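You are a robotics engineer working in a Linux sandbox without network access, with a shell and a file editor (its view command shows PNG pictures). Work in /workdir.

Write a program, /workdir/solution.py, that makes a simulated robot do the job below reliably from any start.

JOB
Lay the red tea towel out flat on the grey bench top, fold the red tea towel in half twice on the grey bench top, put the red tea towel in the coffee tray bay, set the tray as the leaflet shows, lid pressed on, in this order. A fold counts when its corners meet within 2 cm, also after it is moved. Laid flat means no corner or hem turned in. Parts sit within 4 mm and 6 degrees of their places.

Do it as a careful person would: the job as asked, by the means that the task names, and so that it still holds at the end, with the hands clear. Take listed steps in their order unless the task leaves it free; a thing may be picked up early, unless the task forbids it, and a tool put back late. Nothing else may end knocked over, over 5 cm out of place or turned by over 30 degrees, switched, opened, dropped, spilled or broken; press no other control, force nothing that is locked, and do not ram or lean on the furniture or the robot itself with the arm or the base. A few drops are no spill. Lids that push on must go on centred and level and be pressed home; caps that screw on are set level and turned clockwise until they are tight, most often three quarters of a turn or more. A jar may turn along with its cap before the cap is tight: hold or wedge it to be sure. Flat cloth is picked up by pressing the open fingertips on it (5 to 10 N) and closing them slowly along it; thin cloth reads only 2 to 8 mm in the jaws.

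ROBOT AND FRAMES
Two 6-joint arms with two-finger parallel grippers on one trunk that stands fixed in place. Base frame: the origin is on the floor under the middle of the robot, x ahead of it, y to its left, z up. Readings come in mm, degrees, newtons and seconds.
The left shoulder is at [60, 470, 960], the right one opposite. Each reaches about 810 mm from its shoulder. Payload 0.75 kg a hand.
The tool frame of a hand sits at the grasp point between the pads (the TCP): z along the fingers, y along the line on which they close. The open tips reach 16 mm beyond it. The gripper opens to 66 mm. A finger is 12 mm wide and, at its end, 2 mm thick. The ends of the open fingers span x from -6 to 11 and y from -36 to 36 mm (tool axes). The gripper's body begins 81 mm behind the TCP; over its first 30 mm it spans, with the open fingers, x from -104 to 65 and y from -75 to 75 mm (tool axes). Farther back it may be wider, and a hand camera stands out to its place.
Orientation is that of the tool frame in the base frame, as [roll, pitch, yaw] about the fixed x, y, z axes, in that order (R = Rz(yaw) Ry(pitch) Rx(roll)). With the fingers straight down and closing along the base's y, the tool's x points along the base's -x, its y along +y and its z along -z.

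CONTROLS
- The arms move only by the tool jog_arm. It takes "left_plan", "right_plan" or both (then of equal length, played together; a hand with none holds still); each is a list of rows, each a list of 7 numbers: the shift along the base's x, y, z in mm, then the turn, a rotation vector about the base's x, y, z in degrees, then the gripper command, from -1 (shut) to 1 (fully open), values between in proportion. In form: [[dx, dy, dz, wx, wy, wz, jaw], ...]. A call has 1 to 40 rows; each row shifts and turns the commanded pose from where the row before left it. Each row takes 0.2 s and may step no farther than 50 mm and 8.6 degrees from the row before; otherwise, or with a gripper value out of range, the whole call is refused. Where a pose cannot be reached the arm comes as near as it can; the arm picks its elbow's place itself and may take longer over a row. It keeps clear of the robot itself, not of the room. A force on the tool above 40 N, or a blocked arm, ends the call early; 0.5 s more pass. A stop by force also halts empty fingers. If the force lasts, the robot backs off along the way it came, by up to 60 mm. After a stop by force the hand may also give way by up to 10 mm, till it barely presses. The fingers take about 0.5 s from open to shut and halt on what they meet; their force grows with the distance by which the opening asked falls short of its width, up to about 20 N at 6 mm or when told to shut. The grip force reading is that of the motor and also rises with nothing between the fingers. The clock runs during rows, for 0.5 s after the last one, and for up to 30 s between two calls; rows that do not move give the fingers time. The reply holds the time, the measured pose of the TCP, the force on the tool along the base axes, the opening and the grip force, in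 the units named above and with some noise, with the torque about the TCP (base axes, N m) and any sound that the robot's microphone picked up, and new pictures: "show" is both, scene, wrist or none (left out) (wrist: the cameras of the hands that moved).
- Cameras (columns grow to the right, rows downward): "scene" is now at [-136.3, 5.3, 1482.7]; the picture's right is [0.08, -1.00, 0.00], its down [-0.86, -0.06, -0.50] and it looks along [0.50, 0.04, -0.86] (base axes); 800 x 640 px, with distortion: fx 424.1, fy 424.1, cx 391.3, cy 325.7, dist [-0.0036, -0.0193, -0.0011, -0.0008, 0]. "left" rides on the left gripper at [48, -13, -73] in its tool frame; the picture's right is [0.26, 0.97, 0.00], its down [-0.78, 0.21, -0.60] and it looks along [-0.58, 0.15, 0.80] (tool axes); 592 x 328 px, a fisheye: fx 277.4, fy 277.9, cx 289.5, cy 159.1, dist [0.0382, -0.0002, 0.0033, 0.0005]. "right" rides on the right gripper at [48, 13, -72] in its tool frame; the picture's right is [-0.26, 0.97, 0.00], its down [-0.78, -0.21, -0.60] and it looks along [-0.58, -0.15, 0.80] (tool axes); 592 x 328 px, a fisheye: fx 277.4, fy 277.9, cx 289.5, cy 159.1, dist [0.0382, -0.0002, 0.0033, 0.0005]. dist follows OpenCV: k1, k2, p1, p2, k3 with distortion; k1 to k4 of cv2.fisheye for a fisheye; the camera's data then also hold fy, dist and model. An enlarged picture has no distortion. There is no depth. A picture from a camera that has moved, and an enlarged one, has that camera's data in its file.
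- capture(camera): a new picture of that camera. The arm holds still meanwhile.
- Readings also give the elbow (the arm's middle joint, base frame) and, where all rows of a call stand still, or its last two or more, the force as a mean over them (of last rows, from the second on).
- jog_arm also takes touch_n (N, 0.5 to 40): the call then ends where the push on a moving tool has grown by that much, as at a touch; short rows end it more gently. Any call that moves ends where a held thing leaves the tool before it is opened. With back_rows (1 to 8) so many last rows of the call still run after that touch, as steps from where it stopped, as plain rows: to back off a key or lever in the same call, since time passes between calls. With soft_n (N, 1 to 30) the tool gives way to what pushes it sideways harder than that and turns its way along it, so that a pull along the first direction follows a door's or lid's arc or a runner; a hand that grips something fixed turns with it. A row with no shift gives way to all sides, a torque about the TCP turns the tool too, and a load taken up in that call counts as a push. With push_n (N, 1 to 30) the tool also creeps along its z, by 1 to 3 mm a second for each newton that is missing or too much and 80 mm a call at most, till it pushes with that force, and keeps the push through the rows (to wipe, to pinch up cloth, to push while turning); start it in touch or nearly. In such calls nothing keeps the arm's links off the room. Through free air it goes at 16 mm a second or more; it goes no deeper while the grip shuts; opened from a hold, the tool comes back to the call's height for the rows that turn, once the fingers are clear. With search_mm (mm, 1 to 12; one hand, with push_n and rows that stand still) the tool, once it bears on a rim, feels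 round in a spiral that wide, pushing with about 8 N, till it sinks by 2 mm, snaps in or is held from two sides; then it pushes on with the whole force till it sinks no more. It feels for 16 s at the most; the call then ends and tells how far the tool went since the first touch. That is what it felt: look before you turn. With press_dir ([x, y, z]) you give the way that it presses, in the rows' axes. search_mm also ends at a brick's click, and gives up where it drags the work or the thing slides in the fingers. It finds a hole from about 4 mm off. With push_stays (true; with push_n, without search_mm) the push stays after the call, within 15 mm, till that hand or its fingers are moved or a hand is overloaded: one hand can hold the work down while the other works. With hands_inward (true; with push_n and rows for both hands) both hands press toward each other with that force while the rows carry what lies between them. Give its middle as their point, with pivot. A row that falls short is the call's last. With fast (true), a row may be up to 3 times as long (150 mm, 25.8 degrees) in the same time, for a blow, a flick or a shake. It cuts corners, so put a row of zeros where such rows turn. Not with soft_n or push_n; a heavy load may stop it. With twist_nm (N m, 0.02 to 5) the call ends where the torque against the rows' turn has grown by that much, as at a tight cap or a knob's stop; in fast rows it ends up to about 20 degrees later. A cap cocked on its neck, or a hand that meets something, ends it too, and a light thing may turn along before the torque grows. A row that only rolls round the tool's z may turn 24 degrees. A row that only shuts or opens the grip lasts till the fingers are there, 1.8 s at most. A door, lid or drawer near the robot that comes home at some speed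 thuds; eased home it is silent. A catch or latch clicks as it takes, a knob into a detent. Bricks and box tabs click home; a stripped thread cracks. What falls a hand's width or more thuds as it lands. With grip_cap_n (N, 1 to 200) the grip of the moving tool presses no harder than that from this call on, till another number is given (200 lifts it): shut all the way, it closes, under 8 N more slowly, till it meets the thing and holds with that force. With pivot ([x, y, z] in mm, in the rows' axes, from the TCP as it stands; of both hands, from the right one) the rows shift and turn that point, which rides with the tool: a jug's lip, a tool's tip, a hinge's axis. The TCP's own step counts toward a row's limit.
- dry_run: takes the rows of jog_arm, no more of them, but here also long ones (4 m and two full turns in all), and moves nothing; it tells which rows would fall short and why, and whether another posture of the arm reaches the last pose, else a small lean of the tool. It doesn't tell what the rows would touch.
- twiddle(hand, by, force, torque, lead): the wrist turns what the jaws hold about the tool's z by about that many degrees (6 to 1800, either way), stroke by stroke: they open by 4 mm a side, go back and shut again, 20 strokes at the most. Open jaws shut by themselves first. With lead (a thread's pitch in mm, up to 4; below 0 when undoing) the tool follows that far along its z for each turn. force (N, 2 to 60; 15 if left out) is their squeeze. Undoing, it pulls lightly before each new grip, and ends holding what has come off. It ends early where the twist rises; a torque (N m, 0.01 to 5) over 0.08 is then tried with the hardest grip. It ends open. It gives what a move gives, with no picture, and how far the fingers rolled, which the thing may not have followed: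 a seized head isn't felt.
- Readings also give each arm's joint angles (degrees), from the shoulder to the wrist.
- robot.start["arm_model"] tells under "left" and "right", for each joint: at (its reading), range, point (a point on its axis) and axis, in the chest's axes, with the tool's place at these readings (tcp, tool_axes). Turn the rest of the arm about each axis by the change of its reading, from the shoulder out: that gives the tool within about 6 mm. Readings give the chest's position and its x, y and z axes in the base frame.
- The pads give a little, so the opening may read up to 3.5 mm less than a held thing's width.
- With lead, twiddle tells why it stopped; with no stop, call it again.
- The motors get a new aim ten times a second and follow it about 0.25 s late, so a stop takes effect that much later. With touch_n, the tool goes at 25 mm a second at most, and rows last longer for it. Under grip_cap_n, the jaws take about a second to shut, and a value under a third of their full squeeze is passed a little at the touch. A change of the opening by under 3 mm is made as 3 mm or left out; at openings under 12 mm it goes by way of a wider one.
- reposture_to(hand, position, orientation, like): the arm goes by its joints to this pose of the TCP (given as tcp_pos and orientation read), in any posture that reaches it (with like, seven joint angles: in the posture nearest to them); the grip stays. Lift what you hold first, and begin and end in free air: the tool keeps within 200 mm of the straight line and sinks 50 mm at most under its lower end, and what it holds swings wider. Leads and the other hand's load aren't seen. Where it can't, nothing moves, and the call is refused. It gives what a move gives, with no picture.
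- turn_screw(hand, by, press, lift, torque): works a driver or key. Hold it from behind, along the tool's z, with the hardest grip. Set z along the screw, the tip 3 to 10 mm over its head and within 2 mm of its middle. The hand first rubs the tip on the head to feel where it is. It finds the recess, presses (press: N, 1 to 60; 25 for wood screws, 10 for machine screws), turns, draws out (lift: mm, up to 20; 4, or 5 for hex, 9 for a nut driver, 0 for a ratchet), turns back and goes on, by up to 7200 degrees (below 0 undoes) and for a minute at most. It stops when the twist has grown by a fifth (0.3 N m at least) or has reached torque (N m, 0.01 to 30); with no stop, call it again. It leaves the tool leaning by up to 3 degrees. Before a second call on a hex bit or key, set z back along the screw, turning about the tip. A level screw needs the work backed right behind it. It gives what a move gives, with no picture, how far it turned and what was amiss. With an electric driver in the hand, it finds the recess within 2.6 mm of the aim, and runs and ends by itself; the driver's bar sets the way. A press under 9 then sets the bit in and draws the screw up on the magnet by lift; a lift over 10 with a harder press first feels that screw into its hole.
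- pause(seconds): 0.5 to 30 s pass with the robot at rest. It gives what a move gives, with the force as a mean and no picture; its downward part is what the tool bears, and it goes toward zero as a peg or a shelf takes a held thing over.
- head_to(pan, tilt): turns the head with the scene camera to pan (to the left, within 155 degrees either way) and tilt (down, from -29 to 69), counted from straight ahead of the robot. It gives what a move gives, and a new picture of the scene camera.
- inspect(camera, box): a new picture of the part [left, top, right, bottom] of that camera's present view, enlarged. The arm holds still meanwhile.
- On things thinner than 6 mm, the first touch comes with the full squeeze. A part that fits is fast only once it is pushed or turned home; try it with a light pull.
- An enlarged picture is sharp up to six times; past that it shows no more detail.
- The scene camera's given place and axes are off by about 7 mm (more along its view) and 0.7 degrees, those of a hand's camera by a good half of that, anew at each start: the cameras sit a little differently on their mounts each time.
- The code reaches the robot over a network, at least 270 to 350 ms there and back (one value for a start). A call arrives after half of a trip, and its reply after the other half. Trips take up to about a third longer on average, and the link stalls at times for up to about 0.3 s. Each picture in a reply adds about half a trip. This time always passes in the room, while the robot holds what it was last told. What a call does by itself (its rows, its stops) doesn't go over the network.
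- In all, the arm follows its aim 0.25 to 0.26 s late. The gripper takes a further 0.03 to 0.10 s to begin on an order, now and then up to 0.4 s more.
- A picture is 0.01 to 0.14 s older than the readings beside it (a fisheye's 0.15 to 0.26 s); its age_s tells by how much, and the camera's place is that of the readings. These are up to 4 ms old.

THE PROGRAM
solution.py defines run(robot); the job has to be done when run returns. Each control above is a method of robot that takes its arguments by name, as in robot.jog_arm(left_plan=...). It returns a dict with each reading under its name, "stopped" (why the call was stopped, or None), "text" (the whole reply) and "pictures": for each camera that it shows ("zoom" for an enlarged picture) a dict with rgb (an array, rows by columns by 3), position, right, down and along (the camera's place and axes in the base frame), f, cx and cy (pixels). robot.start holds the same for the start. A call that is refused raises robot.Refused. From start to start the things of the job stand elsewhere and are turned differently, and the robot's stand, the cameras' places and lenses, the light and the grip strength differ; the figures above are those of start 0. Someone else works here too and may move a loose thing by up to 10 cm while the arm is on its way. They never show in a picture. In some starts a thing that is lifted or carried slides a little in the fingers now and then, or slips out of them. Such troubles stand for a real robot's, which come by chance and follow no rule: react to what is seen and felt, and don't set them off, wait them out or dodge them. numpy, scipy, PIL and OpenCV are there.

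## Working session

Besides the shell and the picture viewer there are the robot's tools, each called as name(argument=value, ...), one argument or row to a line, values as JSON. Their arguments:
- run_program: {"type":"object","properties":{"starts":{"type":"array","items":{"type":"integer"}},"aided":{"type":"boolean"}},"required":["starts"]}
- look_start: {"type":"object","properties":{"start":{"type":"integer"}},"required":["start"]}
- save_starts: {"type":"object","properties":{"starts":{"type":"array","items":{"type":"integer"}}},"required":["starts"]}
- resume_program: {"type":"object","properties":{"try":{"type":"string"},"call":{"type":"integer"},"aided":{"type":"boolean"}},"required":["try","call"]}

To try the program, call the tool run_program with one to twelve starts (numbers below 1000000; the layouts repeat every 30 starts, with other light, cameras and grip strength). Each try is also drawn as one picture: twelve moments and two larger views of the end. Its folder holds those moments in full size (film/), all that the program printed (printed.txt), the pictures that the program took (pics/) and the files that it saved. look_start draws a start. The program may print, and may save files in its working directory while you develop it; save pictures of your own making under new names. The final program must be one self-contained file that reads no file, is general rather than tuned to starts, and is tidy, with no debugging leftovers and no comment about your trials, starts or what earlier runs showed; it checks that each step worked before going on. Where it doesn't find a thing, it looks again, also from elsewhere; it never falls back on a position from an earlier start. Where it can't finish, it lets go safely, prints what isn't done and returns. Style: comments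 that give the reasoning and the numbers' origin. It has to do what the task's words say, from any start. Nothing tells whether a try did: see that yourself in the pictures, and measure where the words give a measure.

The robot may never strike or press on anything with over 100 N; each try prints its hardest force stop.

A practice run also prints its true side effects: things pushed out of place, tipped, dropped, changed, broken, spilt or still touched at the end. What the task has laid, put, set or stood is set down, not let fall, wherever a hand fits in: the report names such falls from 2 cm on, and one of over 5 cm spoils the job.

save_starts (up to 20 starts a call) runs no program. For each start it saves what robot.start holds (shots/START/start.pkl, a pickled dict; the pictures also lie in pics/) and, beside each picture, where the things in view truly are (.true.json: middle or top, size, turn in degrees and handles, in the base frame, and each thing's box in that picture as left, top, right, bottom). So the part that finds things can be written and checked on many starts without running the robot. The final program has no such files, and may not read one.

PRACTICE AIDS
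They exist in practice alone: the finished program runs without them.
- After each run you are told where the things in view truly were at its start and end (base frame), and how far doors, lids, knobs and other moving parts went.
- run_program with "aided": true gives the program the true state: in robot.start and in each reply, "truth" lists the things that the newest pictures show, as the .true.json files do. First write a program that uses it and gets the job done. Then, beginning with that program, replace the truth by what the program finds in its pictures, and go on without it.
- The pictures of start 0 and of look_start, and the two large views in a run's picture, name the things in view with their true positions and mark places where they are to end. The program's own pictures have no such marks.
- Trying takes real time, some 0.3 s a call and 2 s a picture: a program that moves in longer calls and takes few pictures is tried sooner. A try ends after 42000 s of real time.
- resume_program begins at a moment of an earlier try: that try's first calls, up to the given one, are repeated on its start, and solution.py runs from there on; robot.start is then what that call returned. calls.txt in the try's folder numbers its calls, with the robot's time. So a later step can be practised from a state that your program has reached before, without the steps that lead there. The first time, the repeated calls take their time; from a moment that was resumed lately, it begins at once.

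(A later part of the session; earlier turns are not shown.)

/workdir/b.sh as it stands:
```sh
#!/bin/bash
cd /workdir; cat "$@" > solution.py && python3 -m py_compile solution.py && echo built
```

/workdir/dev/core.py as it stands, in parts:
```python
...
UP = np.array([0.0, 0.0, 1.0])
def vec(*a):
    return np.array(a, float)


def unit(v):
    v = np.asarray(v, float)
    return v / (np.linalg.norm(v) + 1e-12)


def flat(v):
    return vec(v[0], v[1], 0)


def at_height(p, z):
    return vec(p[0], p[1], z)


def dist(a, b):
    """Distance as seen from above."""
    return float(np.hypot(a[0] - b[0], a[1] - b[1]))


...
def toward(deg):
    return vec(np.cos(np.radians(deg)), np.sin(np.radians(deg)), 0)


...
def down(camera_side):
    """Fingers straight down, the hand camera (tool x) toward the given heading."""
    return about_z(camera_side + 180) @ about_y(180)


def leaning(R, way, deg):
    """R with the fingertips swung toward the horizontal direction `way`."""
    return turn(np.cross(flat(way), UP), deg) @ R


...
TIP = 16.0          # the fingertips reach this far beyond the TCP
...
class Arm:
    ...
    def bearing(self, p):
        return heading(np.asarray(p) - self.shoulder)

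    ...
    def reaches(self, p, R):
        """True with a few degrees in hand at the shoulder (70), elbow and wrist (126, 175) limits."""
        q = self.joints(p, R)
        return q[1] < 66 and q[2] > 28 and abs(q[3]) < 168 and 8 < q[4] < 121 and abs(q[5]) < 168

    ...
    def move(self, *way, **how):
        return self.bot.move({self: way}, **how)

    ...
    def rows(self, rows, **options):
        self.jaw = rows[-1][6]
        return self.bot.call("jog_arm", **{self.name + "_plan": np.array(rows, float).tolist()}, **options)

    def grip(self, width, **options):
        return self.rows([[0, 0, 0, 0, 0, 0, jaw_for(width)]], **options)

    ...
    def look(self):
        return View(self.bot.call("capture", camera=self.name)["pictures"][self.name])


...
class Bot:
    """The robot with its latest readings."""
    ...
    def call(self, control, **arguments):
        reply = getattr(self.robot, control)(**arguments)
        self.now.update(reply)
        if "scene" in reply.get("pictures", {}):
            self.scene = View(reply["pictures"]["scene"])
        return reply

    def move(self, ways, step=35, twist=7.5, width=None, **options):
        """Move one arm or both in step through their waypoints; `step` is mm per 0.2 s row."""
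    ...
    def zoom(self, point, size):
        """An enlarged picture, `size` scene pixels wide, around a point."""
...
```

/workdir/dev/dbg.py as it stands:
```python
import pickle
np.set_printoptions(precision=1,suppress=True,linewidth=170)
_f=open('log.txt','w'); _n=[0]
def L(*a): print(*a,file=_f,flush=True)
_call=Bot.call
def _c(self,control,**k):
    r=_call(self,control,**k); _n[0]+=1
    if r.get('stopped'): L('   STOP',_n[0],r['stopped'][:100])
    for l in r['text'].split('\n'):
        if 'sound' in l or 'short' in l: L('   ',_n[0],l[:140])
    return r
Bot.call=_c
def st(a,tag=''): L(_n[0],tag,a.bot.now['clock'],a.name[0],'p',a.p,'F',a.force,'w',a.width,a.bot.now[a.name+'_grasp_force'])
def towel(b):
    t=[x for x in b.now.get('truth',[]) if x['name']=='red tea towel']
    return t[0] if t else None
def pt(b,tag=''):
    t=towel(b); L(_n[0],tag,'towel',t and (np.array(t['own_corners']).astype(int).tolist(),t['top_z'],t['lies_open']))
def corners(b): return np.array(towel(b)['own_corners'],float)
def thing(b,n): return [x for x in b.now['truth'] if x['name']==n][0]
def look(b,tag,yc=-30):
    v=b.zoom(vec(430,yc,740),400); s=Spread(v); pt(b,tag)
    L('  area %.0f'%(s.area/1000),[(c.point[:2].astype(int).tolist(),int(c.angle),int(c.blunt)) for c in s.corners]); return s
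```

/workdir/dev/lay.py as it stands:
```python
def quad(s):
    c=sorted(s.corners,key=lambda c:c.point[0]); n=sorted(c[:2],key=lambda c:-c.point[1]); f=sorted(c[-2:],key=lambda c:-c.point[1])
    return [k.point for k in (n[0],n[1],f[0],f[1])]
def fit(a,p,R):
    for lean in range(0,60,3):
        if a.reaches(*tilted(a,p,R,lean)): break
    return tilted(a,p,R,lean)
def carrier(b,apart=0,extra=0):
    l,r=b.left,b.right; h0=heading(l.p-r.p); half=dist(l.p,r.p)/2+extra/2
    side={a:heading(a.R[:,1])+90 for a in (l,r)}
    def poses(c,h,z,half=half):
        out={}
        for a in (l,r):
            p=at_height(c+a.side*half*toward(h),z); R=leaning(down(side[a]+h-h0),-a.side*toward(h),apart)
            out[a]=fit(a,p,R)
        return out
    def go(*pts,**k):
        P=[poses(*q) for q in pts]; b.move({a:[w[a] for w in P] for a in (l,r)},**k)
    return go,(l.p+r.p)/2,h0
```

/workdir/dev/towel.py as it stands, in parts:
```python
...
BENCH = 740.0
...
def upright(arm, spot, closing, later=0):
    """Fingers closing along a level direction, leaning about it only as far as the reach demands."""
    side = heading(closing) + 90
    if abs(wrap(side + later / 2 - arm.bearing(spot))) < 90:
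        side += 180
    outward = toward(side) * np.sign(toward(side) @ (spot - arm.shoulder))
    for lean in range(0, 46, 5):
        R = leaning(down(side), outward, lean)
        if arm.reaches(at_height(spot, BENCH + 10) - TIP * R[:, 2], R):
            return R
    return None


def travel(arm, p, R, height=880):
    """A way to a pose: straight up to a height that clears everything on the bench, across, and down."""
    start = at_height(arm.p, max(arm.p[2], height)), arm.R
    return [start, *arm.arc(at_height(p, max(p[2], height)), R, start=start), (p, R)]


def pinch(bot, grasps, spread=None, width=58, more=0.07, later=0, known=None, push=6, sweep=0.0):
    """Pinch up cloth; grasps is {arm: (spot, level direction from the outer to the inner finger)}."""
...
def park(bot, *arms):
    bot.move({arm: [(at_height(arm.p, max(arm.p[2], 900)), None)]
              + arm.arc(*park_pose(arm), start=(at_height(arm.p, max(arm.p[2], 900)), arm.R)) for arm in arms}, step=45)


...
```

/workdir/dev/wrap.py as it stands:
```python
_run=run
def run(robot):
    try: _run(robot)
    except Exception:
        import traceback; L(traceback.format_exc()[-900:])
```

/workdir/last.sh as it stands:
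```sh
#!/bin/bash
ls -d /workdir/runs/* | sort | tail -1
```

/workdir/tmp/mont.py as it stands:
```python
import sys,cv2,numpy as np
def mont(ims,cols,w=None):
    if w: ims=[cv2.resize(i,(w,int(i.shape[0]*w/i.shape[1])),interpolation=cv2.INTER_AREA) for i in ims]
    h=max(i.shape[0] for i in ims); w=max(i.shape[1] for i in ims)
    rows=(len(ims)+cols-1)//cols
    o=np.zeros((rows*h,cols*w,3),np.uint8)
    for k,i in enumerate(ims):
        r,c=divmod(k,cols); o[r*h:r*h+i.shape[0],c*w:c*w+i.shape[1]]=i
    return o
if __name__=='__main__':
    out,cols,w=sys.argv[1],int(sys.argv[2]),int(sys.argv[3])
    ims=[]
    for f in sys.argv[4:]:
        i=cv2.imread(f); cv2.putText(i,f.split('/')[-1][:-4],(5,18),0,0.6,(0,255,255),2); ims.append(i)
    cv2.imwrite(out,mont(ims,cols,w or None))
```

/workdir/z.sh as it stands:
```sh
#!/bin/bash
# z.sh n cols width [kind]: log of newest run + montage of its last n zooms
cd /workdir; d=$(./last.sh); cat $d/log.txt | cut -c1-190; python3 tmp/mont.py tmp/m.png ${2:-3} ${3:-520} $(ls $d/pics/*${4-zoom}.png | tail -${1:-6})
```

```bash
cd /workdir && ./z.sh 6
```

```text
2 start towel ([[282, 170, 749], [269, -213, 741], [561, -225, 741], [564, 167, 741]], 757.0, 0.98)
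  area 118 [([563, 169], 92, 2), ([282, 178], 90, 4), ([262, -218], 91, 1), ([559, -229], 94, 2)]
   shift [  4.5 -12. ] misfit 0.9 107
   shift [  3.  -10.5] misfit 2.0 71
    8 left hand out of reach, approached as far as the arm can: row 11 (row 11: joint 2 at its end (1 is at the shoulder); short by 0.0 mm and 1.0
   level -1.5 [555.3 127.  761. ]
9 pinched in 8.7 s, off aim [-20.8   2.8   1. ] 242.8 l p [534.8 130.9 758. ] F [ 8.9 -4.3  8.8] w 2.8 26.6
   STOP 11 stopped in row 18 (right hand): the torque grew by the amount asked; the commanded pose is now the m
   level 4.1 [299.  139.1 755.7]
12 pinched in 18.8 s, off aim [23.2 16.6 -0.1] 252.9 r p [319.1 147.2 755.4] F [-6.3 -8.3  7.9] w 6.3 4.2
13  towel ([[304, 186, 749], [265, -196, 741], [561, -208, 741], [542, 160, 754]], 762.0, 0.92)
call 13
[28.9 38.7  0. ] [-36.3  31.2   0. ]
14  258.4 l p [ 516.3  142.  1152.4] F [-3.5  2.7 -3.6] w 2.8 27.5
14  258.4 r p [ 292.8  128.4 1125.7] F [-4.  -9.3 -4.6] w 2.4 26.8
16  towel ([[289, 175, 1128], [293, 106, 798], [576, 127, 825], [526, 168, 1139]], 1152.0, 0.19)
17  266.8 l p [ 509.3 -103.9  910. ] F [-3.6  4.8  0.5] w 2.8 27.2
17  266.8 r p [289.4 -99.5 914.9] F [ 2.8  4.9 -1. ] w 2.4 27.1
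18  towel ([[286, -53, 905], [251, 81, 741], [546, 98, 741], [525, -84, 890]], 919.0, 0.56)
call 18
20  towel ([[281, 88, 799], [251, 82, 741], [546, 98, 741], [529, 80, 802]], 813.0, 0.47)
21  273.6 l p [517.   62.6 764.6] F [-2.   1.5  2.5] w 2.8 26.5
21  273.6 r p [285.9  50.4 767.5] F [-2.4 -5.5  2. ] w 2.4 27.2
22  towel ([[278, 93, 756], [251, 82, 741], [546, 98, 741], [526, 91, 756]], 771.0, 0.48)
27  towel ([[274, 99, 743], [251, 82, 741], [542, 100, 741], [542, 97, 756]], 763.0, 0.49)
call 27
```

View /workdir/tmp/m.png

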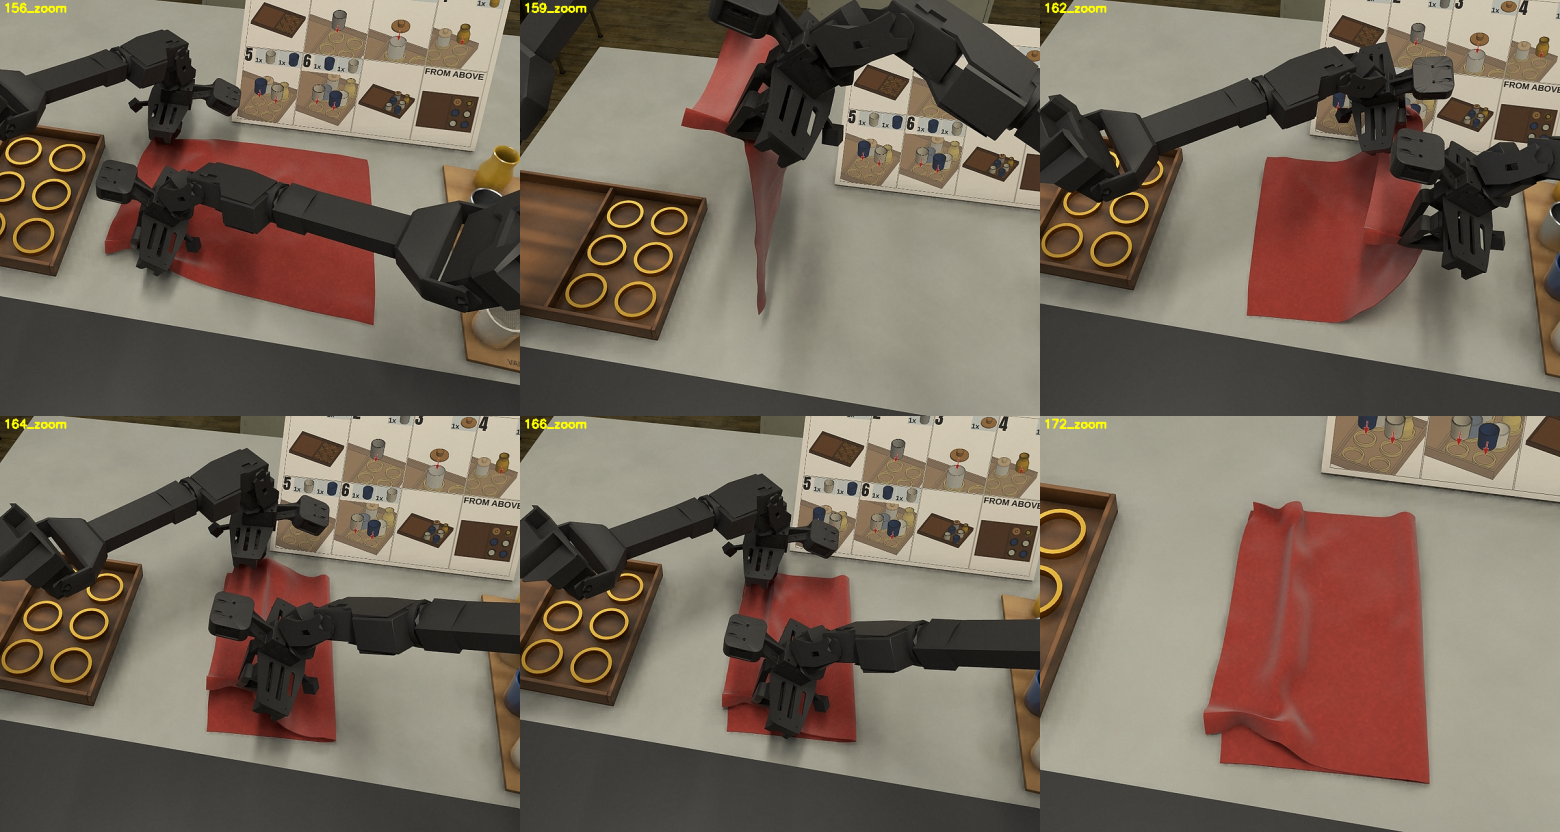

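```bash
cd /workdir
cat > dev/e.py <<'E'
def run(robot):
    b=Bot(robot); l,r=b.left,b.right; b.call('capture',camera='scene')
    for tilt in (5,-5):
      for soft in (1,):
        R=leaning(down(180),vec(0,1,0),tilt); p=vec(420,-285,757)
        r.move(*travel(r,p+10*UP,R),width=50)
        for k in range(3):
            rep=r.rows([[0,0,0,0,0,0,r.jaw]]*10,push_n=10,press_dir=[0,0,-1],soft_n=soft); L(tilt,soft,rep['right_orientation'],rep['right_torque'],r.p,r.force)
        r.go(r.p+30*UP)
    park(b,r)
    for (depth,along,sweep,h) in ((24,20,1,15),(30,20,1,15),(30,20,0,15),(36,20,1,25),(42,20,1,25)):
      s=look(b,'now'); nl,nr,fl,fr=quad(s)
      for a,c,o,sg in ((r,nr,nl,-1),(l,fl,fr,-1)):
        e=unit(o-c); n=sg*np.cross(UP,e); w=depth+14
        C0=corners(b); i=np.argmin(np.hypot(*(C0-c)[:,:2].T))
        sh=pinch(b,{a:(c+along*e+(depth-w/2)*n,n)},s,width=w,sweep=sweep)
        p0=a.p; a.go(p0+50*UP,step=15); b.zoom(a.p,90); d=corners(b)[i]-a.p
        L('>>',depth,along,sweep,a.name,'held w',a.width,'corner along %.0f in %.0f up-from-tips %.0f'%(d@e,d@n,d[2]+16))
        a.go(p0+h*UP,step=10); a.grip(50); a.go(a.p+40*UP,step=15); park(b,a); b.call('capture',camera='scene'); d=corners(b)[i]-C0[i]
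        L('>>   released along %.0f in %.0f z %.0f'%(d@e,d@n,d[2]))
    look(b,'end')
E
./b.sh dev/core.py dev/towel.py dev/dbg.py dev/lay.py dev/e.py dev/wrap.py
```

```text
built
```

resume_program(
  try="runs/032_start2",
  call=106,
  aided=true,
)

```text
start 2: the program ran to its end; ended at 460 s after 107 calls; force stops 0; side effects: none; picture: runs/042_start2/film.png
truly, at the start (base frame, mm): red tea towel middle [332.0, 327.0, 761.0], its own corners [[353.0, 397.0, 743.0], [428.0, 305.0, 763.0], [341.0, 194.0, 741.0], [248.0, 415.0, 741.0]], 26% lying open; grey bench top top [575.0, 10.0, 740.0], turned -90.0 degrees; coffee tray bay top [395.0, -17.0, 745.0], turned -90.0 degrees; espresso cup middle [280.0, -345.0, 777.0], turned -94.0 degrees; espresso cup middle [364.0, -351.0, 777.0], turned -94.0 degrees; espresso cup middle [275.0, -429.0, 777.0], turned -94.0 degrees; espresso cup middle [345.0, -438.0, 777.0], turned 4.0 degrees; sugar pot middle [448.0, -356.0, 779.0], turned -94.0 degrees; milk flask middle [535.0, -395.0, 786.0], turned 73.0 degrees; sugar pot lid middle [455.0, -427.0, 762.0], turned 178.0 degrees; coffee tray middle [395.0, -100.0, 755.0], turned -90.0 degrees; crockery board middle [397.0, -395.0, 744.0], turned -94.0 degrees; leaflet middle [705.0, -180.0, 873.0], turned -90.0 degrees
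truly, at the end (base frame, mm): red tea towel middle [436.0, -20.0, 741.0], its own corners [[328.0, 196.0, 741.0], [257.0, -190.0, 741.0], [542.0, -230.0, 741.0], [610.0, 151.0, 749.0]], 98% lying open; grey bench top top [575.0, 10.0, 740.0], turned -90.0 degrees; coffee tray bay top [394.0, 513.0, 745.0], turned -91.0 degrees; espresso cup middle [280.0, -346.0, 777.0], turned -94.0 degrees; espresso cup middle [364.0, -351.0, 777.0], turned -94.0 degrees; espresso cup middle [275.0, -430.0, 777.0], turned -94.0 degrees; espresso cup middle [345.0, -438.0, 777.0], turned 4.0 degrees; sugar pot middle [448.0, -360.0, 779.0], turned -91.0 degrees; milk flask middle [535.0, -396.0, 786.0], turned 73.0 degrees; sugar pot lid middle [455.0, -428.0, 762.0], turned 178.0 degrees; coffee tray middle [392.0, 430.0, 755.0], turned -91.0 degrees; crockery board middle [397.0, -396.0, 744.0], turned -94.0 degrees
```

```bash
cd /workdir && ./z.sh 16 6 300 | grep -v -e STOP -e towel -e area -e shift
```

```text
5 1 [-180.0, 2.3, -179.3] [-0.57, -0.26, 0.01] [ 420.9 -280.7  774.1] [-3.9  0.1 11.8]
5 1 [-175.5, 3.1, -179.2] [-0.47, -0.16, 0.07] [ 421.4 -283.3  770.7] [-2.2 -1.2 10.4]
5 1 [-171.8, 4.0, -179.2] [-0.34, -0.14, 0.11] [ 422.  -284.6  767.6] [-0.9 -0.1  9.2]
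-5 1 [-171.5, 1.9, -179.4] [-0.45, -0.14, 0.12] [ 421.8 -287.2  768.3] [-1.9 -1.3  9.7]
-5 1 [-167.6, 2.7, -179.1] [-0.35, -0.11, 0.08] [ 422.2 -289.6  765.3] [-1.6 -2.2  9.6]
-5 1 [-167.3, 2.3, -179.8] [0.16, 0.11, 0.07] [ 420.1 -289.7  760.8] [-2.6 -1.  11.8]
   level 5.1 [ 275.9 -194.5  756.4]
19 pinched in 10.3 s, off aim [18.   3.9 -0.3] 274.4 r p [ 293.7 -193.1  756.7] F [-2.5 -2.4  6. ] w 1.0 26.6
>> 24 20 1 right held w 1.0 corner along -17 in 1 up-from-tips 6
>>   released along -16 in 6 z 3
    31 left hand out of reach, approached as far as the arm can: row 15 (row 15: joint 2 at its end (1 is at the shoulder); short by 0.0 mm and 1.0
   level 1.2 [563.3 136.1 761.2]
    32 left hand out of reach, approached as far as the arm can: row 4 (row 4: joint 2 at its end (1 is at the shoulder); short by 0.0 mm and 0.0 d
32 pinched in 7.5 s, off aim [0.9 0.2 1.1] 300.8 l p [562.8 136.6 758. ] F [ 4.5 -3.4 12.1] w 37.8 0.1
>> 24 20 1 left held w 1.8 corner along -14 in -6 up-from-tips -2
>>   released along 2 in -21 z 0
   level 4.5 [ 289.  -201.2  756.4]
46 pinched in 10.3 s, off aim [19.6  5.7 -0.4] 331.3 r p [ 309.6 -197.4  756.6] F [-4.1 -1.4  4.5] w 1.8 27.1
>> 30 20 1 right held w 1.8 corner along -17 in 0 up-from-tips 18
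>>   released along -1 in 0 z 2
    58 left hand out of reach, approached as far as the arm can: row 13 (row 13: joint 2 at its end (1 is at the shoulder); short by 0.0 mm and 0.0
   level -0.4 [588.1 139.6 764.9]
59 pinched in 9.1 s, off aim [-9.1  2.1  4.1] 360.1 l p [572.9 142.8 760.6] F [ 9.3 -3.9  7.7] w 4.5 7.5
>> 30 20 1 left held w 1.4 corner along -15 in 0 up-from-tips 7
>>   released along -6 in -3 z 11
   level 4.7 [ 289.3 -195.6  756.3]
73 pinched in 10.3 s, off aim [ 4.2  4.7 -0.5] 390.0 r p [ 292.6 -193.5  756.5] F [-2.2 -0.6  7.2] w 7.7 8.3
>> 30 20 0 right held w 1.8 corner along -10 in 0 up-from-tips 22
>>   released along 0 in -25 z -3
    85 left hand out of reach, approached as far as the arm can: row 10 (row 10: joint 2 at its end (1 is at the shoulder); short by 0.0 mm and 1.0
   level -2.7 [584.2 133.6 767.9]
    86 left hand out of reach, approached as far as the arm can: row 5 (row 5: joint 2 at its end (1 is at the shoulder); short by 0.0 mm and 0.0 d
86 pinched in 7.4 s, off aim [-0.2  1.9  3.9] 416.6 l p [582.  134.1 760.7] F [-18.2  10.4   4.8] w 38.5 0.0
>> 30 20 0 left held w 1.0 corner along -13 in -1 up-from-tips 2
>>   released along -10 in -20 z -8
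   level 4.8 [ 277.  -166.4  756. ]
100 pinched in 10.9 s, off aim [23.5  1.9 -0.5] 447.3 r p [ 300.1 -167.9  756.5] F [-3.6 -3.3  7.4] w 1.8 27.4
>> 36 20 1 right held w 1.8 corner along -2 in 1 up-from-tips 26
>>   released along -7 in -4 z -1
Traceback (most recent call last):
  File "solution.py", line 581, in run
    try: _run(robot)
         ~~~~^^^^^^^
  File "solution.py", line 573, in run
    sh=pinch(b,{a:(c+along*e+(depth-w/2)*n,n)},s,width=w,sweep=sweep)
  File "solution.py", line 427, in pinch
    aims[arm] = at_height(spot, BENCH + 1) - TIP * R[:, 2], leaning(R, inward, -9)
                                                   ~^^^^^^
TypeError: 'NoneType' object is not subscriptable
```

View /workdir/tmp/m.png

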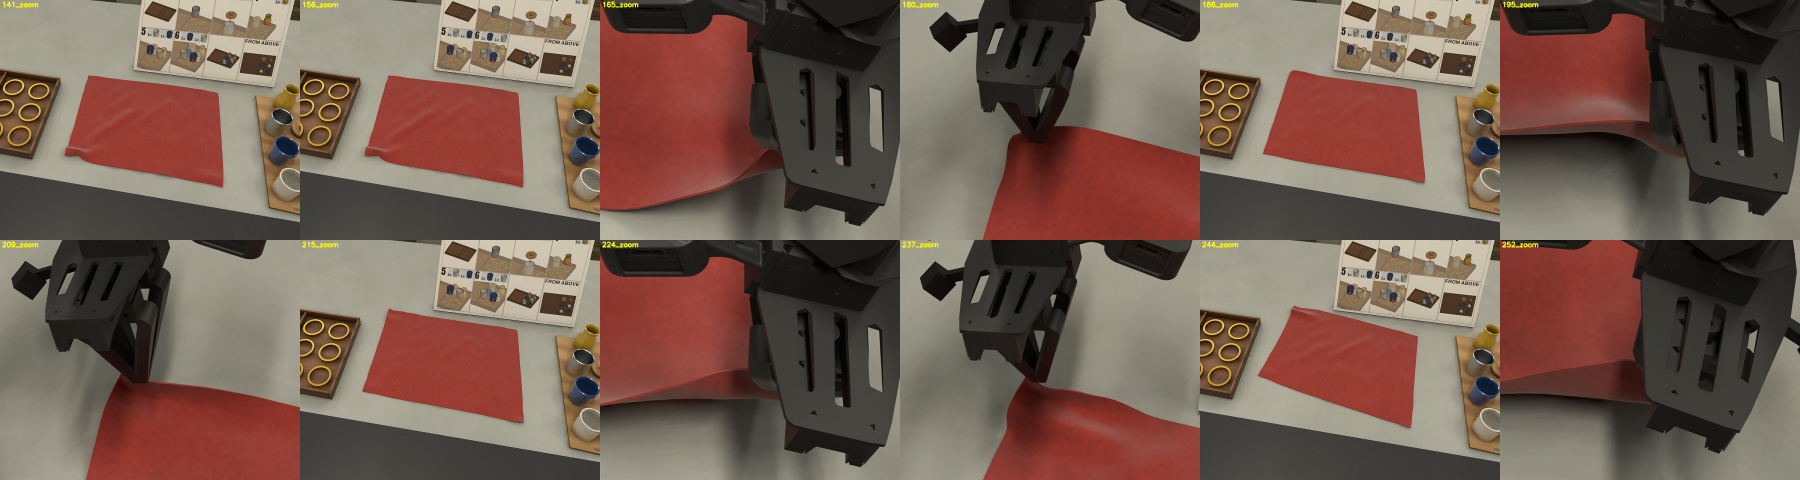

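```bash
cd /workdir
cat > dev/e.py <<'E'
def run(robot):
    b=Bot(robot); l,r=b.left,b.right; b.call('capture',camera='scene')
    for tilt,push in ((8,8),(-3,8),(8,12),(-3,12)):
        R=leaning(down(180),vec(0,1,0),tilt); p=vec(420,-200,757)
        r.move(*travel(r,p+10*UP,R,height=790),width=46)
        for k in range(3):
            rep=r.rows([[0,0,0,0,0,0,r.jaw]]*10,push_n=push,press_dir=[0,0,-1],soft_n=1); L(tilt,push,rep['right_orientation'],rep['right_torque'],r.p,r.force)
        r.go(r.p+30*UP)
    park(b,r)
    s=look(b,'start'); nl,nr,fl,fr=quad(s); c={l:fl,r:fr}; u=unit(fl-fr); n=np.cross(UP,u)
    G={a:(c[a]-a.side*20*u+9*n,n) for a in (l,r)}
    sh=pinch(b,G,s,width=46,sweep=1); b.zoom(vec(430,0,740),300); pt(b); L('call',_n[0])
    T={l:nl+sh[l]-20*u-32*n,r:nr+sh[r]+20*u-32*n}; P={a:a.p for a in (l,r)}; R={a:a.R for a in (l,r)}
    def at(a,t):
        f=(1-np.cos(np.radians(t)))/2; p=at_height(P[a]+(T[a]-P[a])*f,765+15*f+100*np.sin(np.radians(t)))
        return p,leaning(R[a],-n,45*min(1,t/140))
    def go(*ts): b.move({a:[at(a,t) for t in ts] for a in (l,r)},step=15)
    go(15,40,65,90); st(l); st(r); b.zoom(vec(430,0,780),300); pt(b)
    go(115,140); b.zoom(vec(430,0,780),300); pt(b)
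    go(160,180); st(l); st(r); b.zoom(vec(400,0,760),300); pt(b)
    b.move({a:[(a.p,None)] for a in (l,r)},width=40); b.call('pause',seconds=0.5); pt(b)
    b.move({a:[(a.p-45*a.R[:,2],None)] for a in (l,r)},step=12); park(b,l,r)
    b.zoom(vec(340,0,740),200); pt(b); L('call',_n[0])
E
./b.sh dev/core.py dev/towel.py dev/dbg.py dev/lay.py dev/e.py dev/wrap.py
```

```text
built
```

resume_program(
  try="runs/041_start2",
  call=133,
  aided=true,
)

```text
start 2: the program ran to its end; ended at 368 s after 34 calls; force stops 0; side effects: ct towel is still touched; picture: runs/043_start2/film.png
truly, at the start (base frame, mm): red tea towel middle [332.0, 327.0, 761.0], its own corners [[353.0, 397.0, 743.0], [428.0, 305.0, 763.0], [341.0, 194.0, 741.0], [248.0, 415.0, 741.0]], 26% lying open; grey bench top top [575.0, 10.0, 740.0], turned -90.0 degrees; coffee tray bay top [395.0, -17.0, 745.0], turned -90.0 degrees; espresso cup middle [280.0, -345.0, 777.0], turned -94.0 degrees; espresso cup middle [364.0, -351.0, 777.0], turned -94.0 degrees; espresso cup middle [275.0, -429.0, 777.0], turned -94.0 degrees; espresso cup middle [345.0, -438.0, 777.0], turned 4.0 degrees; sugar pot middle [448.0, -356.0, 779.0], turned -94.0 degrees; milk flask middle [535.0, -395.0, 786.0], turned 73.0 degrees; sugar pot lid middle [455.0, -427.0, 762.0], turned 178.0 degrees; coffee tray middle [395.0, -100.0, 755.0], turned -90.0 degrees; crockery board middle [397.0, -395.0, 744.0], turned -94.0 degrees; leaflet middle [705.0, -180.0, 873.0], turned -90.0 degrees
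truly, at the end (base frame, mm): red tea towel middle [408.0, 7.0, 743.0], its own corners [[275.0, 101.0, 742.0], [252.0, 82.0, 741.0], [549.0, 94.0, 741.0], [556.0, 101.0, 747.0]], 50% lying open; grey bench top top [575.0, 10.0, 740.0], turned -90.0 degrees; coffee tray bay top [394.0, 513.0, 745.0], turned -91.0 degrees; espresso cup middle [280.0, -345.0, 777.0], turned -94.0 degrees; espresso cup middle [364.0, -351.0, 777.0], turned -94.0 degrees; espresso cup middle [275.0, -429.0, 777.0], turned -94.0 degrees; espresso cup middle [345.0, -438.0, 777.0], turned 4.0 degrees; sugar pot middle [448.0, -356.0, 779.0], turned -94.0 degrees; milk flask middle [535.0, -395.0, 786.0], turned 73.0 degrees; sugar pot lid middle [455.0, -427.0, 762.0], turned 178.0 degrees; leaflet middle [708.0, -179.0, 873.0], turned -90.0 degrees; crockery board middle [397.0, -395.0, 744.0], turned -94.0 degrees; coffee tray middle [392.0, 430.0, 755.0], turned -91.0 degrees
```

```bash
cd /workdir && ./z.sh 6
```

```text
8 8 [172.8, -0.3, 179.8] [-0.04, -0.04, 0.01] [ 414.3 -201.2  757.5] [-3.  -2.4  6.1]
8 8 [173.6, -0.2, 179.7] [-0.24, 0.0, -0.01] [ 414.6 -200.7  757.1] [-4.8 -4.4 11.5]
8 8 [174.7, 0.0, 179.6] [-0.14, 0.02, -0.01] [ 415.  -200.7  756.5] [-3.1 -1.8  8.4]
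-3 8 [-177.0, 0.4, 179.6] [0.31, -0.02, 0.04] [ 421.2 -201.4  755. ] [-1.3 -3.  10.5]
-3 8 [-177.0, 0.4, 179.5] [0.14, 0.09, 0.04] [ 421.1 -201.4  755. ] [ 0.8 -0.5 10.4]
-3 8 [-177.6, 0.2, 179.7] [0.15, 0.1, 0.04] [ 421.1 -201.6  754.7] [ 0.8 -1.2  9. ]
8 12 [172.9, 0.2, 179.8] [-0.09, -0.05, 0.03] [ 419.9 -201.7  757.4] [-2.8 -0.9  8.6]
8 12 [174.1, 0.4, 179.7] [-0.24, 0.11, -0.04] [ 420.1 -201.   757. ] [-2.2 -0.7 12.5]
8 12 [175.5, 0.5, 179.7] [-0.24, 0.0, -0.05] [ 420.4 -200.4  756.7] [-3.6 -1.9 13.3]
-3 12 [-177.4, 0.1, -180.0] [0.27, 0.0, 0.03] [ 418.5 -200.3  754.8] [-0.3 -1.6 11.7]
-3 12 [-177.5, 0.3, 179.9] [0.18, 0.08, 0.1] [ 418.5 -200.3  754.7] [-0.7 -0.6 13.3]
-3 12 [-178.2, 0.3, 179.8] [0.01, 0.13, 0.05] [ 418.3 -200.5  754.4] [-0.9 -2.  14.7]
23 start towel ([[274, 99, 743], [251, 82, 741], [542, 100, 741], [542, 97, 756]], 763.0, 0.49)
  area 58 [([539, 101], 119, 11), ([277, 105], 150, 0), ([244, 68], 133, 14), ([255, -98], 88, 1), ([566, -75], 78, 4), ([561, 55], 176, 0)]
   shift [7.5 0. ] misfit 0.8 27
   shift [ -4.5 -24. ] misfit 0.8 36
    29 left hand out of reach, approached as far as the arm can: row 14 (row 14: joint 2 at its end (1 is at the shoulder); short by 0.0 mm and 0.0
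   level 0.4 [570.3  45.1 763.7]
    30 left hand out of reach, approached as far as the arm can: row 4 (row 4: joint 2 at its end (1 is at the shoulder); short by 0.0 mm and 0.0 d
30 pinched in 7.3 s, off aim [10.8  0.7  8.7] 358.2 l p [570.8  45.2 762.8] F [ 7.2 -4.3  8.5] w 45.8 0.0
   STOP 32 stopped in row 15 (right hand): the torque grew by the amount asked; the commanded pose is now the m
   level 0.2 [561.4 -90.6 750.3]
33 pinched in 16.7 s, off aim [ 0.1 -2.3 -4.2] 367.6 r p [552.6 -91.1 749.9] F [9.3 3.4 5.8] w 0.0 19.7
34  towel ([[275, 101, 742], [252, 82, 741], [549, 94, 741], [556, 101, 747]], 761.0, 0.5)
call 34
Traceback (most recent call last):
  File "solution.py", line 583, in run
    try: _run(robot)
         ~~~~^^^^^^^
  File "solution.py", line 570, in run
    T={l:nl+sh[l]-20*u-32*n,r:nr+sh[r]+20*u-32*n}; P={a:a.p for a in (l,r)}; R={a:a.R for a in (l,r)}
            ~~^^^
TypeError: 'NoneType' object is not subscriptable
```

View /workdir/tmp/m.png

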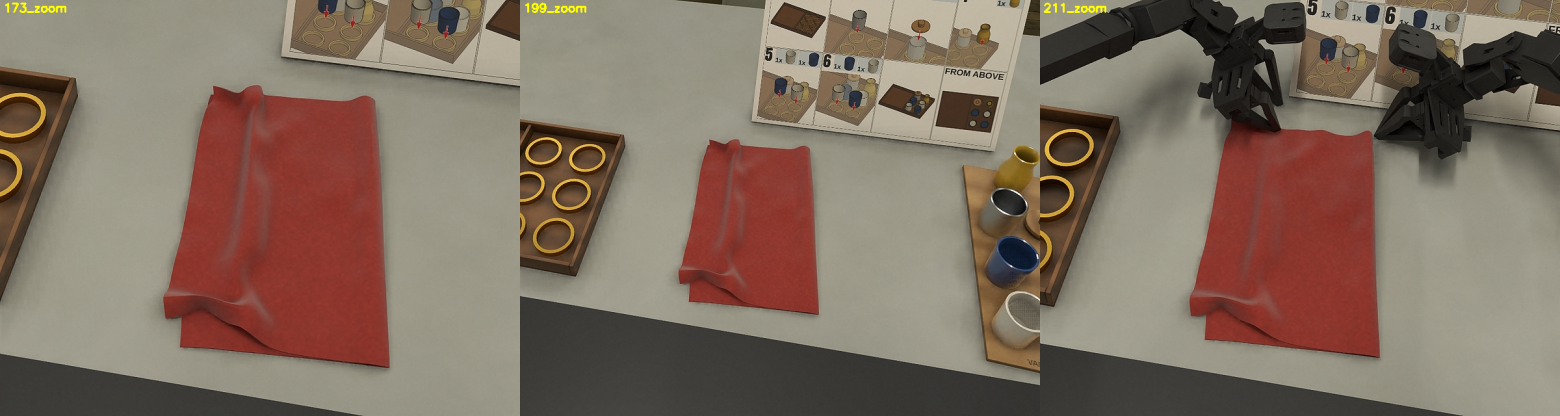

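```bash
cd /workdir
cat > dev/e.py <<'E'
def run(robot):
    b=Bot(robot); l,r=b.left,b.right; b.call('capture',camera='scene')
    c={l:vec(543,99,0),r:vec(548,-99,0)}; e=vec(-1,0,0); n={l:vec(0,-1,0),r:vec(0,1,0)}
    G={a:(c[a]+22*e+10*n[a],n[a]) for a in (l,r)}
    sh=pinch(b,G,None,width=48,sweep=1,known={l:vec(0,-3,0),r:vec(0,2,0)}); b.zoom(vec(430,0,740),300); pt(b); L('call',_n[0])
    off={a:flat(c[a]-a.p) for a in (l,r)}; L(off[l],off[r]); R={a:a.R for a in (l,r)}; half=dist(l.p,r.p)/2+3; Y=0
    def go(*pts,**k): b.move({a:[fit(a,vec(x,Y+a.side*half,z),R[a]) for x,z in pts] for a in (l,r)},**k)
    go((520,800),(480,920),(470,1040),(500,1040),step=25); st(l); st(r); b.call('pause',seconds=1); b.zoom(vec(480,0,900),300); pt(b)
    go((495,1020),(480,995),(400,930),(315,875),step=15); st(l); st(r); b.zoom(vec(420,0,800),300); pt(b); L('call',_n[0])
    C=corners(b); low=C[C[:,2]<765].mean(0); T={l:low-off[l]}; T[r]=T[l]-vec(0,2*half,0)
    b.move({a:[fit(a,at_height(T[a],z)+vec(dx,0,0),R[a]) for dx,z in ((-100,865),(-40,830),(-5,800))] for a in (l,r)},step=15); b.zoom(vec(420,0,780),300); pt(b)
    b.move({a:[fit(a,at_height(T[a],778),R[a])] for a in (l,r)},step=10); st(l); st(r); pt(b)
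    b.move({a:[(a.p,None)] for a in (l,r)},width=44); b.call('pause',seconds=0.5)
    b.move({a:[(a.p+vec(0,10*a.side,40),None)] for a in (l,r)},step=12); park(b,l,r)
    b.zoom(vec(420,0,740),200); pt(b); L('call',_n[0])
E
./b.sh dev/core.py dev/towel.py dev/dbg.py dev/lay.py dev/e.py dev/wrap.py
```

```text
built
```

resume_program(
  try="runs/041_start2",
  call=133,
  aided=true,
)

```text
start 2: the program ran to its end; ended at 340 s after 23 calls; force stops 0; side effects: none; picture: runs/044_start2/film.png
truly, at the start (base frame, mm): red tea towel middle [332.0, 327.0, 761.0], its own corners [[353.0, 397.0, 743.0], [428.0, 305.0, 763.0], [341.0, 194.0, 741.0], [248.0, 415.0, 741.0]], 26% lying open; grey bench top top [575.0, 10.0, 740.0], turned -90.0 degrees; coffee tray bay top [395.0, -17.0, 745.0], turned -90.0 degrees; espresso cup middle [280.0, -345.0, 777.0], turned -94.0 degrees; espresso cup middle [364.0, -351.0, 777.0], turned -94.0 degrees; espresso cup middle [275.0, -429.0, 777.0], turned -94.0 degrees; espresso cup middle [345.0, -438.0, 777.0], turned 4.0 degrees; sugar pot middle [448.0, -356.0, 779.0], turned -94.0 degrees; milk flask middle [535.0, -395.0, 786.0], turned 73.0 degrees; sugar pot lid middle [455.0, -427.0, 762.0], turned 178.0 degrees; coffee tray middle [395.0, -100.0, 755.0], turned -90.0 degrees; crockery board middle [397.0, -395.0, 744.0], turned -94.0 degrees; leaflet middle [705.0, -180.0, 873.0], turned -90.0 degrees
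truly, at the end (base frame, mm): red tea towel middle [395.0, 95.0, 751.0], its own corners [[434.0, 204.0, 741.0], [497.0, 147.0, 741.0], [457.0, 154.0, 756.0], [470.0, 155.0, 746.0]], 23% lying open; grey bench top top [575.0, 10.0, 740.0], turned -90.0 degrees; coffee tray bay top [394.0, 513.0, 745.0], turned -91.0 degrees; espresso cup middle [280.0, -345.0, 777.0], turned -94.0 degrees; espresso cup middle [364.0, -351.0, 777.0], turned -94.0 degrees; espresso cup middle [275.0, -429.0, 777.0], turned -94.0 degrees; espresso cup middle [345.0, -438.0, 777.0], turned 4.0 degrees; sugar pot middle [448.0, -356.0, 779.0], turned -94.0 degrees; milk flask middle [535.0, -395.0, 786.0], turned 73.0 degrees; sugar pot lid middle [455.0, -427.0, 762.0], turned 178.0 degrees; coffee tray middle [392.0, 430.0, 755.0], turned -91.0 degrees; crockery board middle [397.0, -395.0, 744.0], turned -94.0 degrees
```

```bash
cd /workdir && ./z.sh 5
```

```text
    3 left hand out of reach, approached as far as the arm can: row 3 (row 3: joint 2 at its end (1 is at the shoulder); short by 10.0 mm and 1.0 
    3 right hand out of reach, approached as far as the arm can: row 3 (row 3: joint 2 at its end (1 is at the shoulder); short by 9.0 mm and 0.0 
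   STOP 5 stopped in row 19 (left hand): the torque grew by the amount asked; the commanded pose is now the me
   level 5.1 [522.3  91.8 763.5]
6 pinched in 10.8 s, off aim [ 11.6 -16.6   5.2] 302.1 l p [531.2  69.4 762.1] F [1.1 0.6 6.4] w 6.6 11.8
   STOP 8 stopped in row 14 (right hand): the torque grew by the amount asked; the commanded pose is now the m
   level 1.2 [521.2 -90.6 758.6]
9 pinched in 19.9 s, off aim [ 4.5 18.2 -1. ] 311.2 r p [529.1 -68.8 755.9] F [-8.9 -9.3  7.8] w 0.0 20.9
10  towel ([[291, 103, 742], [267, 83, 741], [553, 82, 741], [564, 69, 767]], 767.0, 0.47)
call 10
[ 8.8 30.1  0. ] [ 18.9 -30.2   0. ]
   STOP 11 stopped in row 5 (right hand): the held thing left the tool; the commanded pose is now the measured 
11  314.3 l p [502.3  69.1 824.9] F [-0.6 -1.   0.2] w 2.1 27.2
11  314.3 r p [499.1 -66.4 816.7] F [ 1.1 -0.2  0.3] w 0.0 21.3
13  towel ([[289, 103, 742], [267, 83, 741], [522, 85, 807], [531, 62, 825]], 825.0, 0.45)
14  323.6 l p [314.2  67.6 880.2] F [ 4.  -6.6 -1.7] w 2.1 26.6
14  323.6 r p [317.3 -67.4 880.9] F [ 4.3  5.9 -1.6] w 0.0 20.9
15  towel ([[404, 192, 741], [481, 153, 741], [327, 87, 872], [346, 61, 879]], 879.0, 0.25)
call 15
17  towel ([[432, 203, 741], [496, 147, 741], [449, 161, 781], [462, 136, 799]], 802.0, 0.23)
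18  329.9 l p [435.  139.9 780.3] F [-4.1  1.5  4.4] w 2.1 26.7
18  329.9 r p [432.6  -0.9 778.5] F [-5.6 -6.7  1.1] w 0.0 20.6
18  towel ([[433, 204, 741], [497, 148, 741], [445, 160, 767], [464, 133, 779]], 785.0, 0.22)
23  towel ([[434, 204, 741], [497, 147, 741], [457, 154, 756], [470, 155, 746]], 781.0, 0.23)
call 23
```

View /workdir/tmp/m.png

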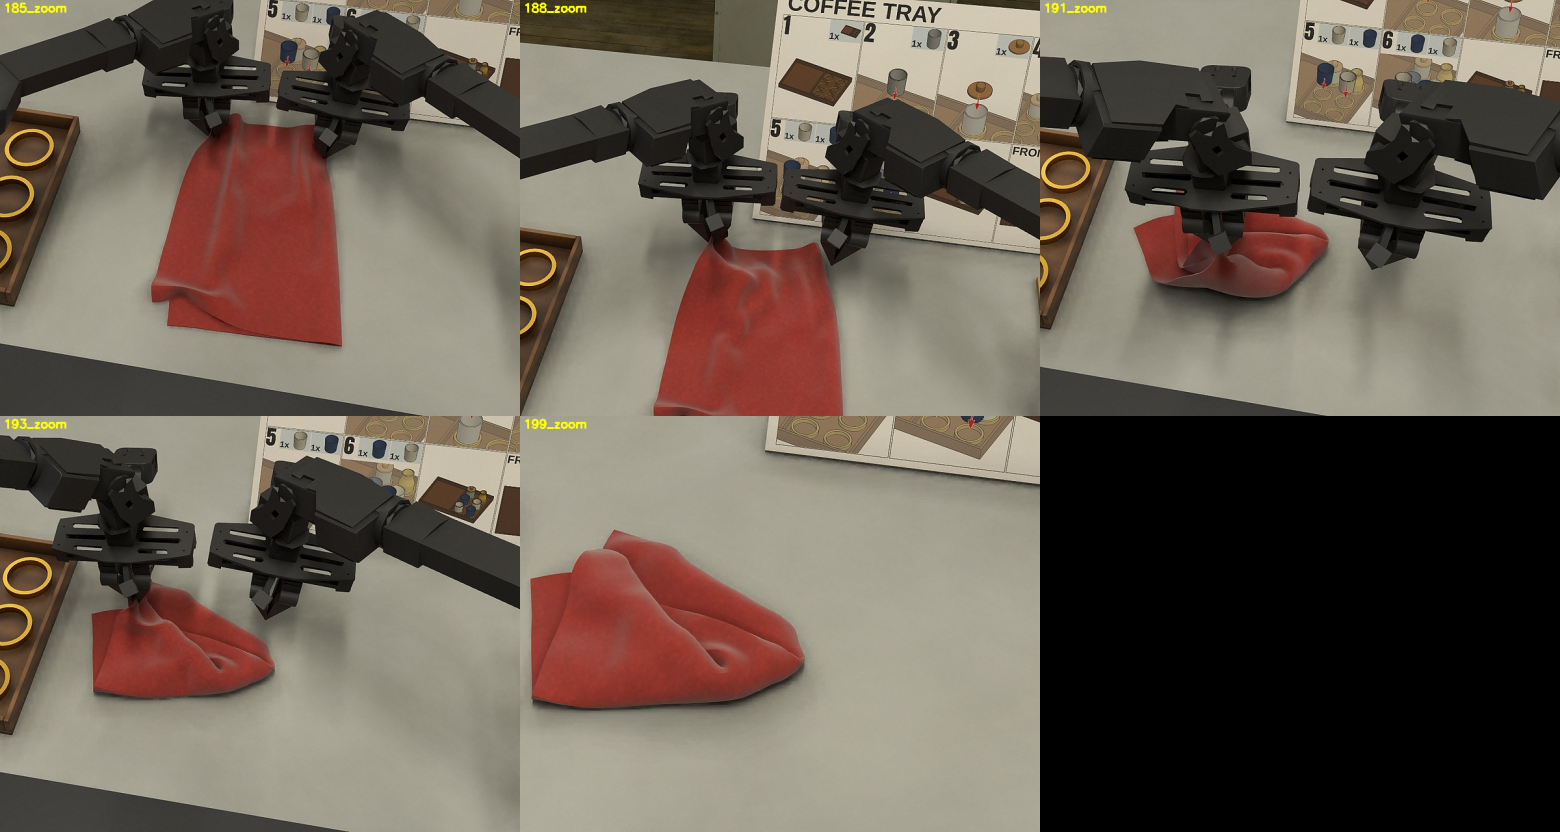

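```bash
cd /workdir
python3 - <<'E'
s=open('dev/towel.py').read()
s=s.replace("""        if arm.reaches(at_height(spot, BENCH + 10) - TIP * R[:, 2], R):
            return R""","""        if all(arm.reaches(at_height(spot, BENCH - 4) - TIP * R[:, 2], leaning(R, closing, tilt)) for tilt in (-9, 6)):
            return R""")
open('dev/towel.py','w').write(s)
E
cat >> dev/lay.py <<'E'
def drag(b,a,spot,shift,push=3):
    R=leaning(down(a.bearing(spot)+180),toward(a.bearing(spot)),10); p=at_height(spot,BENCH+3)-TIP*R[:,2]
    a.move(*travel(a,p+25*UP,R),width=0,step=45); a.go(p+8*UP,R,step=10)
    a.rows([[0,0,0,0,0,0,-1]]*8,push_n=push,press_dir=[0,0,-1])
    n=int(np.linalg.norm(shift)/3)+1
    a.rows([[*(shift/n),0,0,0,-1]]*n,push_n=push,press_dir=[0,0,-1])
    a.go(a.p+40*UP); park(b,a)
def near(b,p):
    C=corners(b); return flat(C[np.argmin(np.hypot(*(C-p)[:,:2].T))])
E
cat > dev/e.py <<'E'
def run(robot):
    b=Bot(robot); l,r=b.left,b.right; b.call('capture',camera='scene')
    drag(b,l,vec(295,160,0),vec(-16,4,0))
    s=look(b,'start'); nl,nr,fl,fr=quad(s); c={r:nl,l:fl}; e={r:unit(nr-nl),l:unit(fr-fl)}; n={r:np.cross(UP,e[r]),l:-np.cross(UP,e[l])}
    G={a:(c[a]+20*e[a]+9*n[a],n[a]) for a in (l,r)}; c={a:near(b,c[a]) for a in c}; L('call',_n[0])
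    sh=pinch(b,G,s,width=46,sweep=1); b.zoom(vec(430,-30,740),400); pt(b); L('call',_n[0])
    off={a:flat(c[a]-a.p) for a in (l,r)}; L(off[l],off[r]); R={a:a.R for a in (l,r)}; half=dist(l.p,r.p)/2+3; X=420
    def go(*pts,**k): b.move({a:[fit(a,vec(X+a.side*half,y,z),R[a]) for y,z in pts] for a in (l,r)},**k)
    go((135,800),(100,950),(100,1145),(150,1145),step=25); st(l); st(r); b.call('pause',seconds=1); b.zoom(vec(400,100,900),400); pt(b)
    go((145,1120),(125,1090),(20,995),(-90,920),step=15); st(l); st(r); b.zoom(vec(400,30,800),400); pt(b); L('call',_n[0])
    C=corners(b); low=C[C[:,2]<760]; T={l:low[np.argmax(low[:,0])]-off[l],r:low[np.argmin(low[:,0])]-off[r]}
    b.move({a:[fit(a,at_height(T[a],z)+vec(0,dy,0),R[a]) for dy,z in ((-130,900),(-50,850),(-5,810))] for a in (l,r)},step=15)
    b.move({a:[fit(a,at_height(T[a],778),R[a])] for a in (l,r)},step=10); st(l); st(r); b.zoom(vec(400,30,800),400); pt(b)
    b.move({a:[(a.p,None)] for a in (l,r)},width=50); b.call('pause',seconds=0.5)
    b.move({a:[(a.p+vec(10*a.side,0,40),None)] for a in (l,r)},step=12); park(b,l,r)
    b.zoom(vec(400,30,740),250); pt(b); L('call',_n[0])
E
./b.sh dev/core.py dev/towel.py dev/dbg.py dev/lay.py dev/e.py dev/wrap.py
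```

```text
built
```

resume_program(
  try="runs/032_start2",
  call=106,
  aided=true,
)

```text
start 2: the program ran to its end; ended at 303 s after 32 calls; force stops 0; side effects: none; picture: runs/045_start2/film.png
truly, at the start (base frame, mm): red tea towel middle [332.0, 327.0, 761.0], its own corners [[353.0, 397.0, 743.0], [428.0, 305.0, 763.0], [341.0, 194.0, 741.0], [248.0, 415.0, 741.0]], 26% lying open; grey bench top top [575.0, 10.0, 740.0], turned -90.0 degrees; coffee tray bay top [395.0, -17.0, 745.0], turned -90.0 degrees; espresso cup middle [280.0, -345.0, 777.0], turned -94.0 degrees; espresso cup middle [364.0, -351.0, 777.0], turned -94.0 degrees; espresso cup middle [275.0, -429.0, 777.0], turned -94.0 degrees; espresso cup middle [345.0, -438.0, 777.0], turned 4.0 degrees; sugar pot middle [448.0, -356.0, 779.0], turned -94.0 degrees; milk flask middle [535.0, -395.0, 786.0], turned 73.0 degrees; sugar pot lid middle [455.0, -427.0, 762.0], turned 178.0 degrees; coffee tray middle [395.0, -100.0, 755.0], turned -90.0 degrees; crockery board middle [397.0, -395.0, 744.0], turned -94.0 degrees; leaflet middle [705.0, -180.0, 873.0], turned -90.0 degrees
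truly, at the end (base frame, mm): red tea towel middle [312.0, 10.0, 752.0], its own corners [[317.0, 18.0, 748.0], [281.0, 119.0, 741.0], [360.0, 2.0, 741.0], [339.0, 72.0, 769.0]], 23% lying open; grey bench top top [575.0, 10.0, 740.0], turned -90.0 degrees; coffee tray bay top [394.0, 513.0, 745.0], turned -91.0 degrees; espresso cup middle [280.0, -345.0, 777.0], turned -94.0 degrees; espresso cup middle [364.0, -351.0, 777.0], turned -94.0 degrees; espresso cup middle [275.0, -429.0, 777.0], turned -94.0 degrees; espresso cup middle [345.0, -438.0, 777.0], turned 4.0 degrees; sugar pot middle [448.0, -356.0, 779.0], turned -94.0 degrees; milk flask middle [535.0, -395.0, 786.0], turned 73.0 degrees; sugar pot lid middle [455.0, -427.0, 762.0], turned 178.0 degrees; coffee tray middle [392.0, 430.0, 755.0], turned -91.0 degrees; crockery board middle [397.0, -395.0, 744.0], turned -94.0 degrees
```

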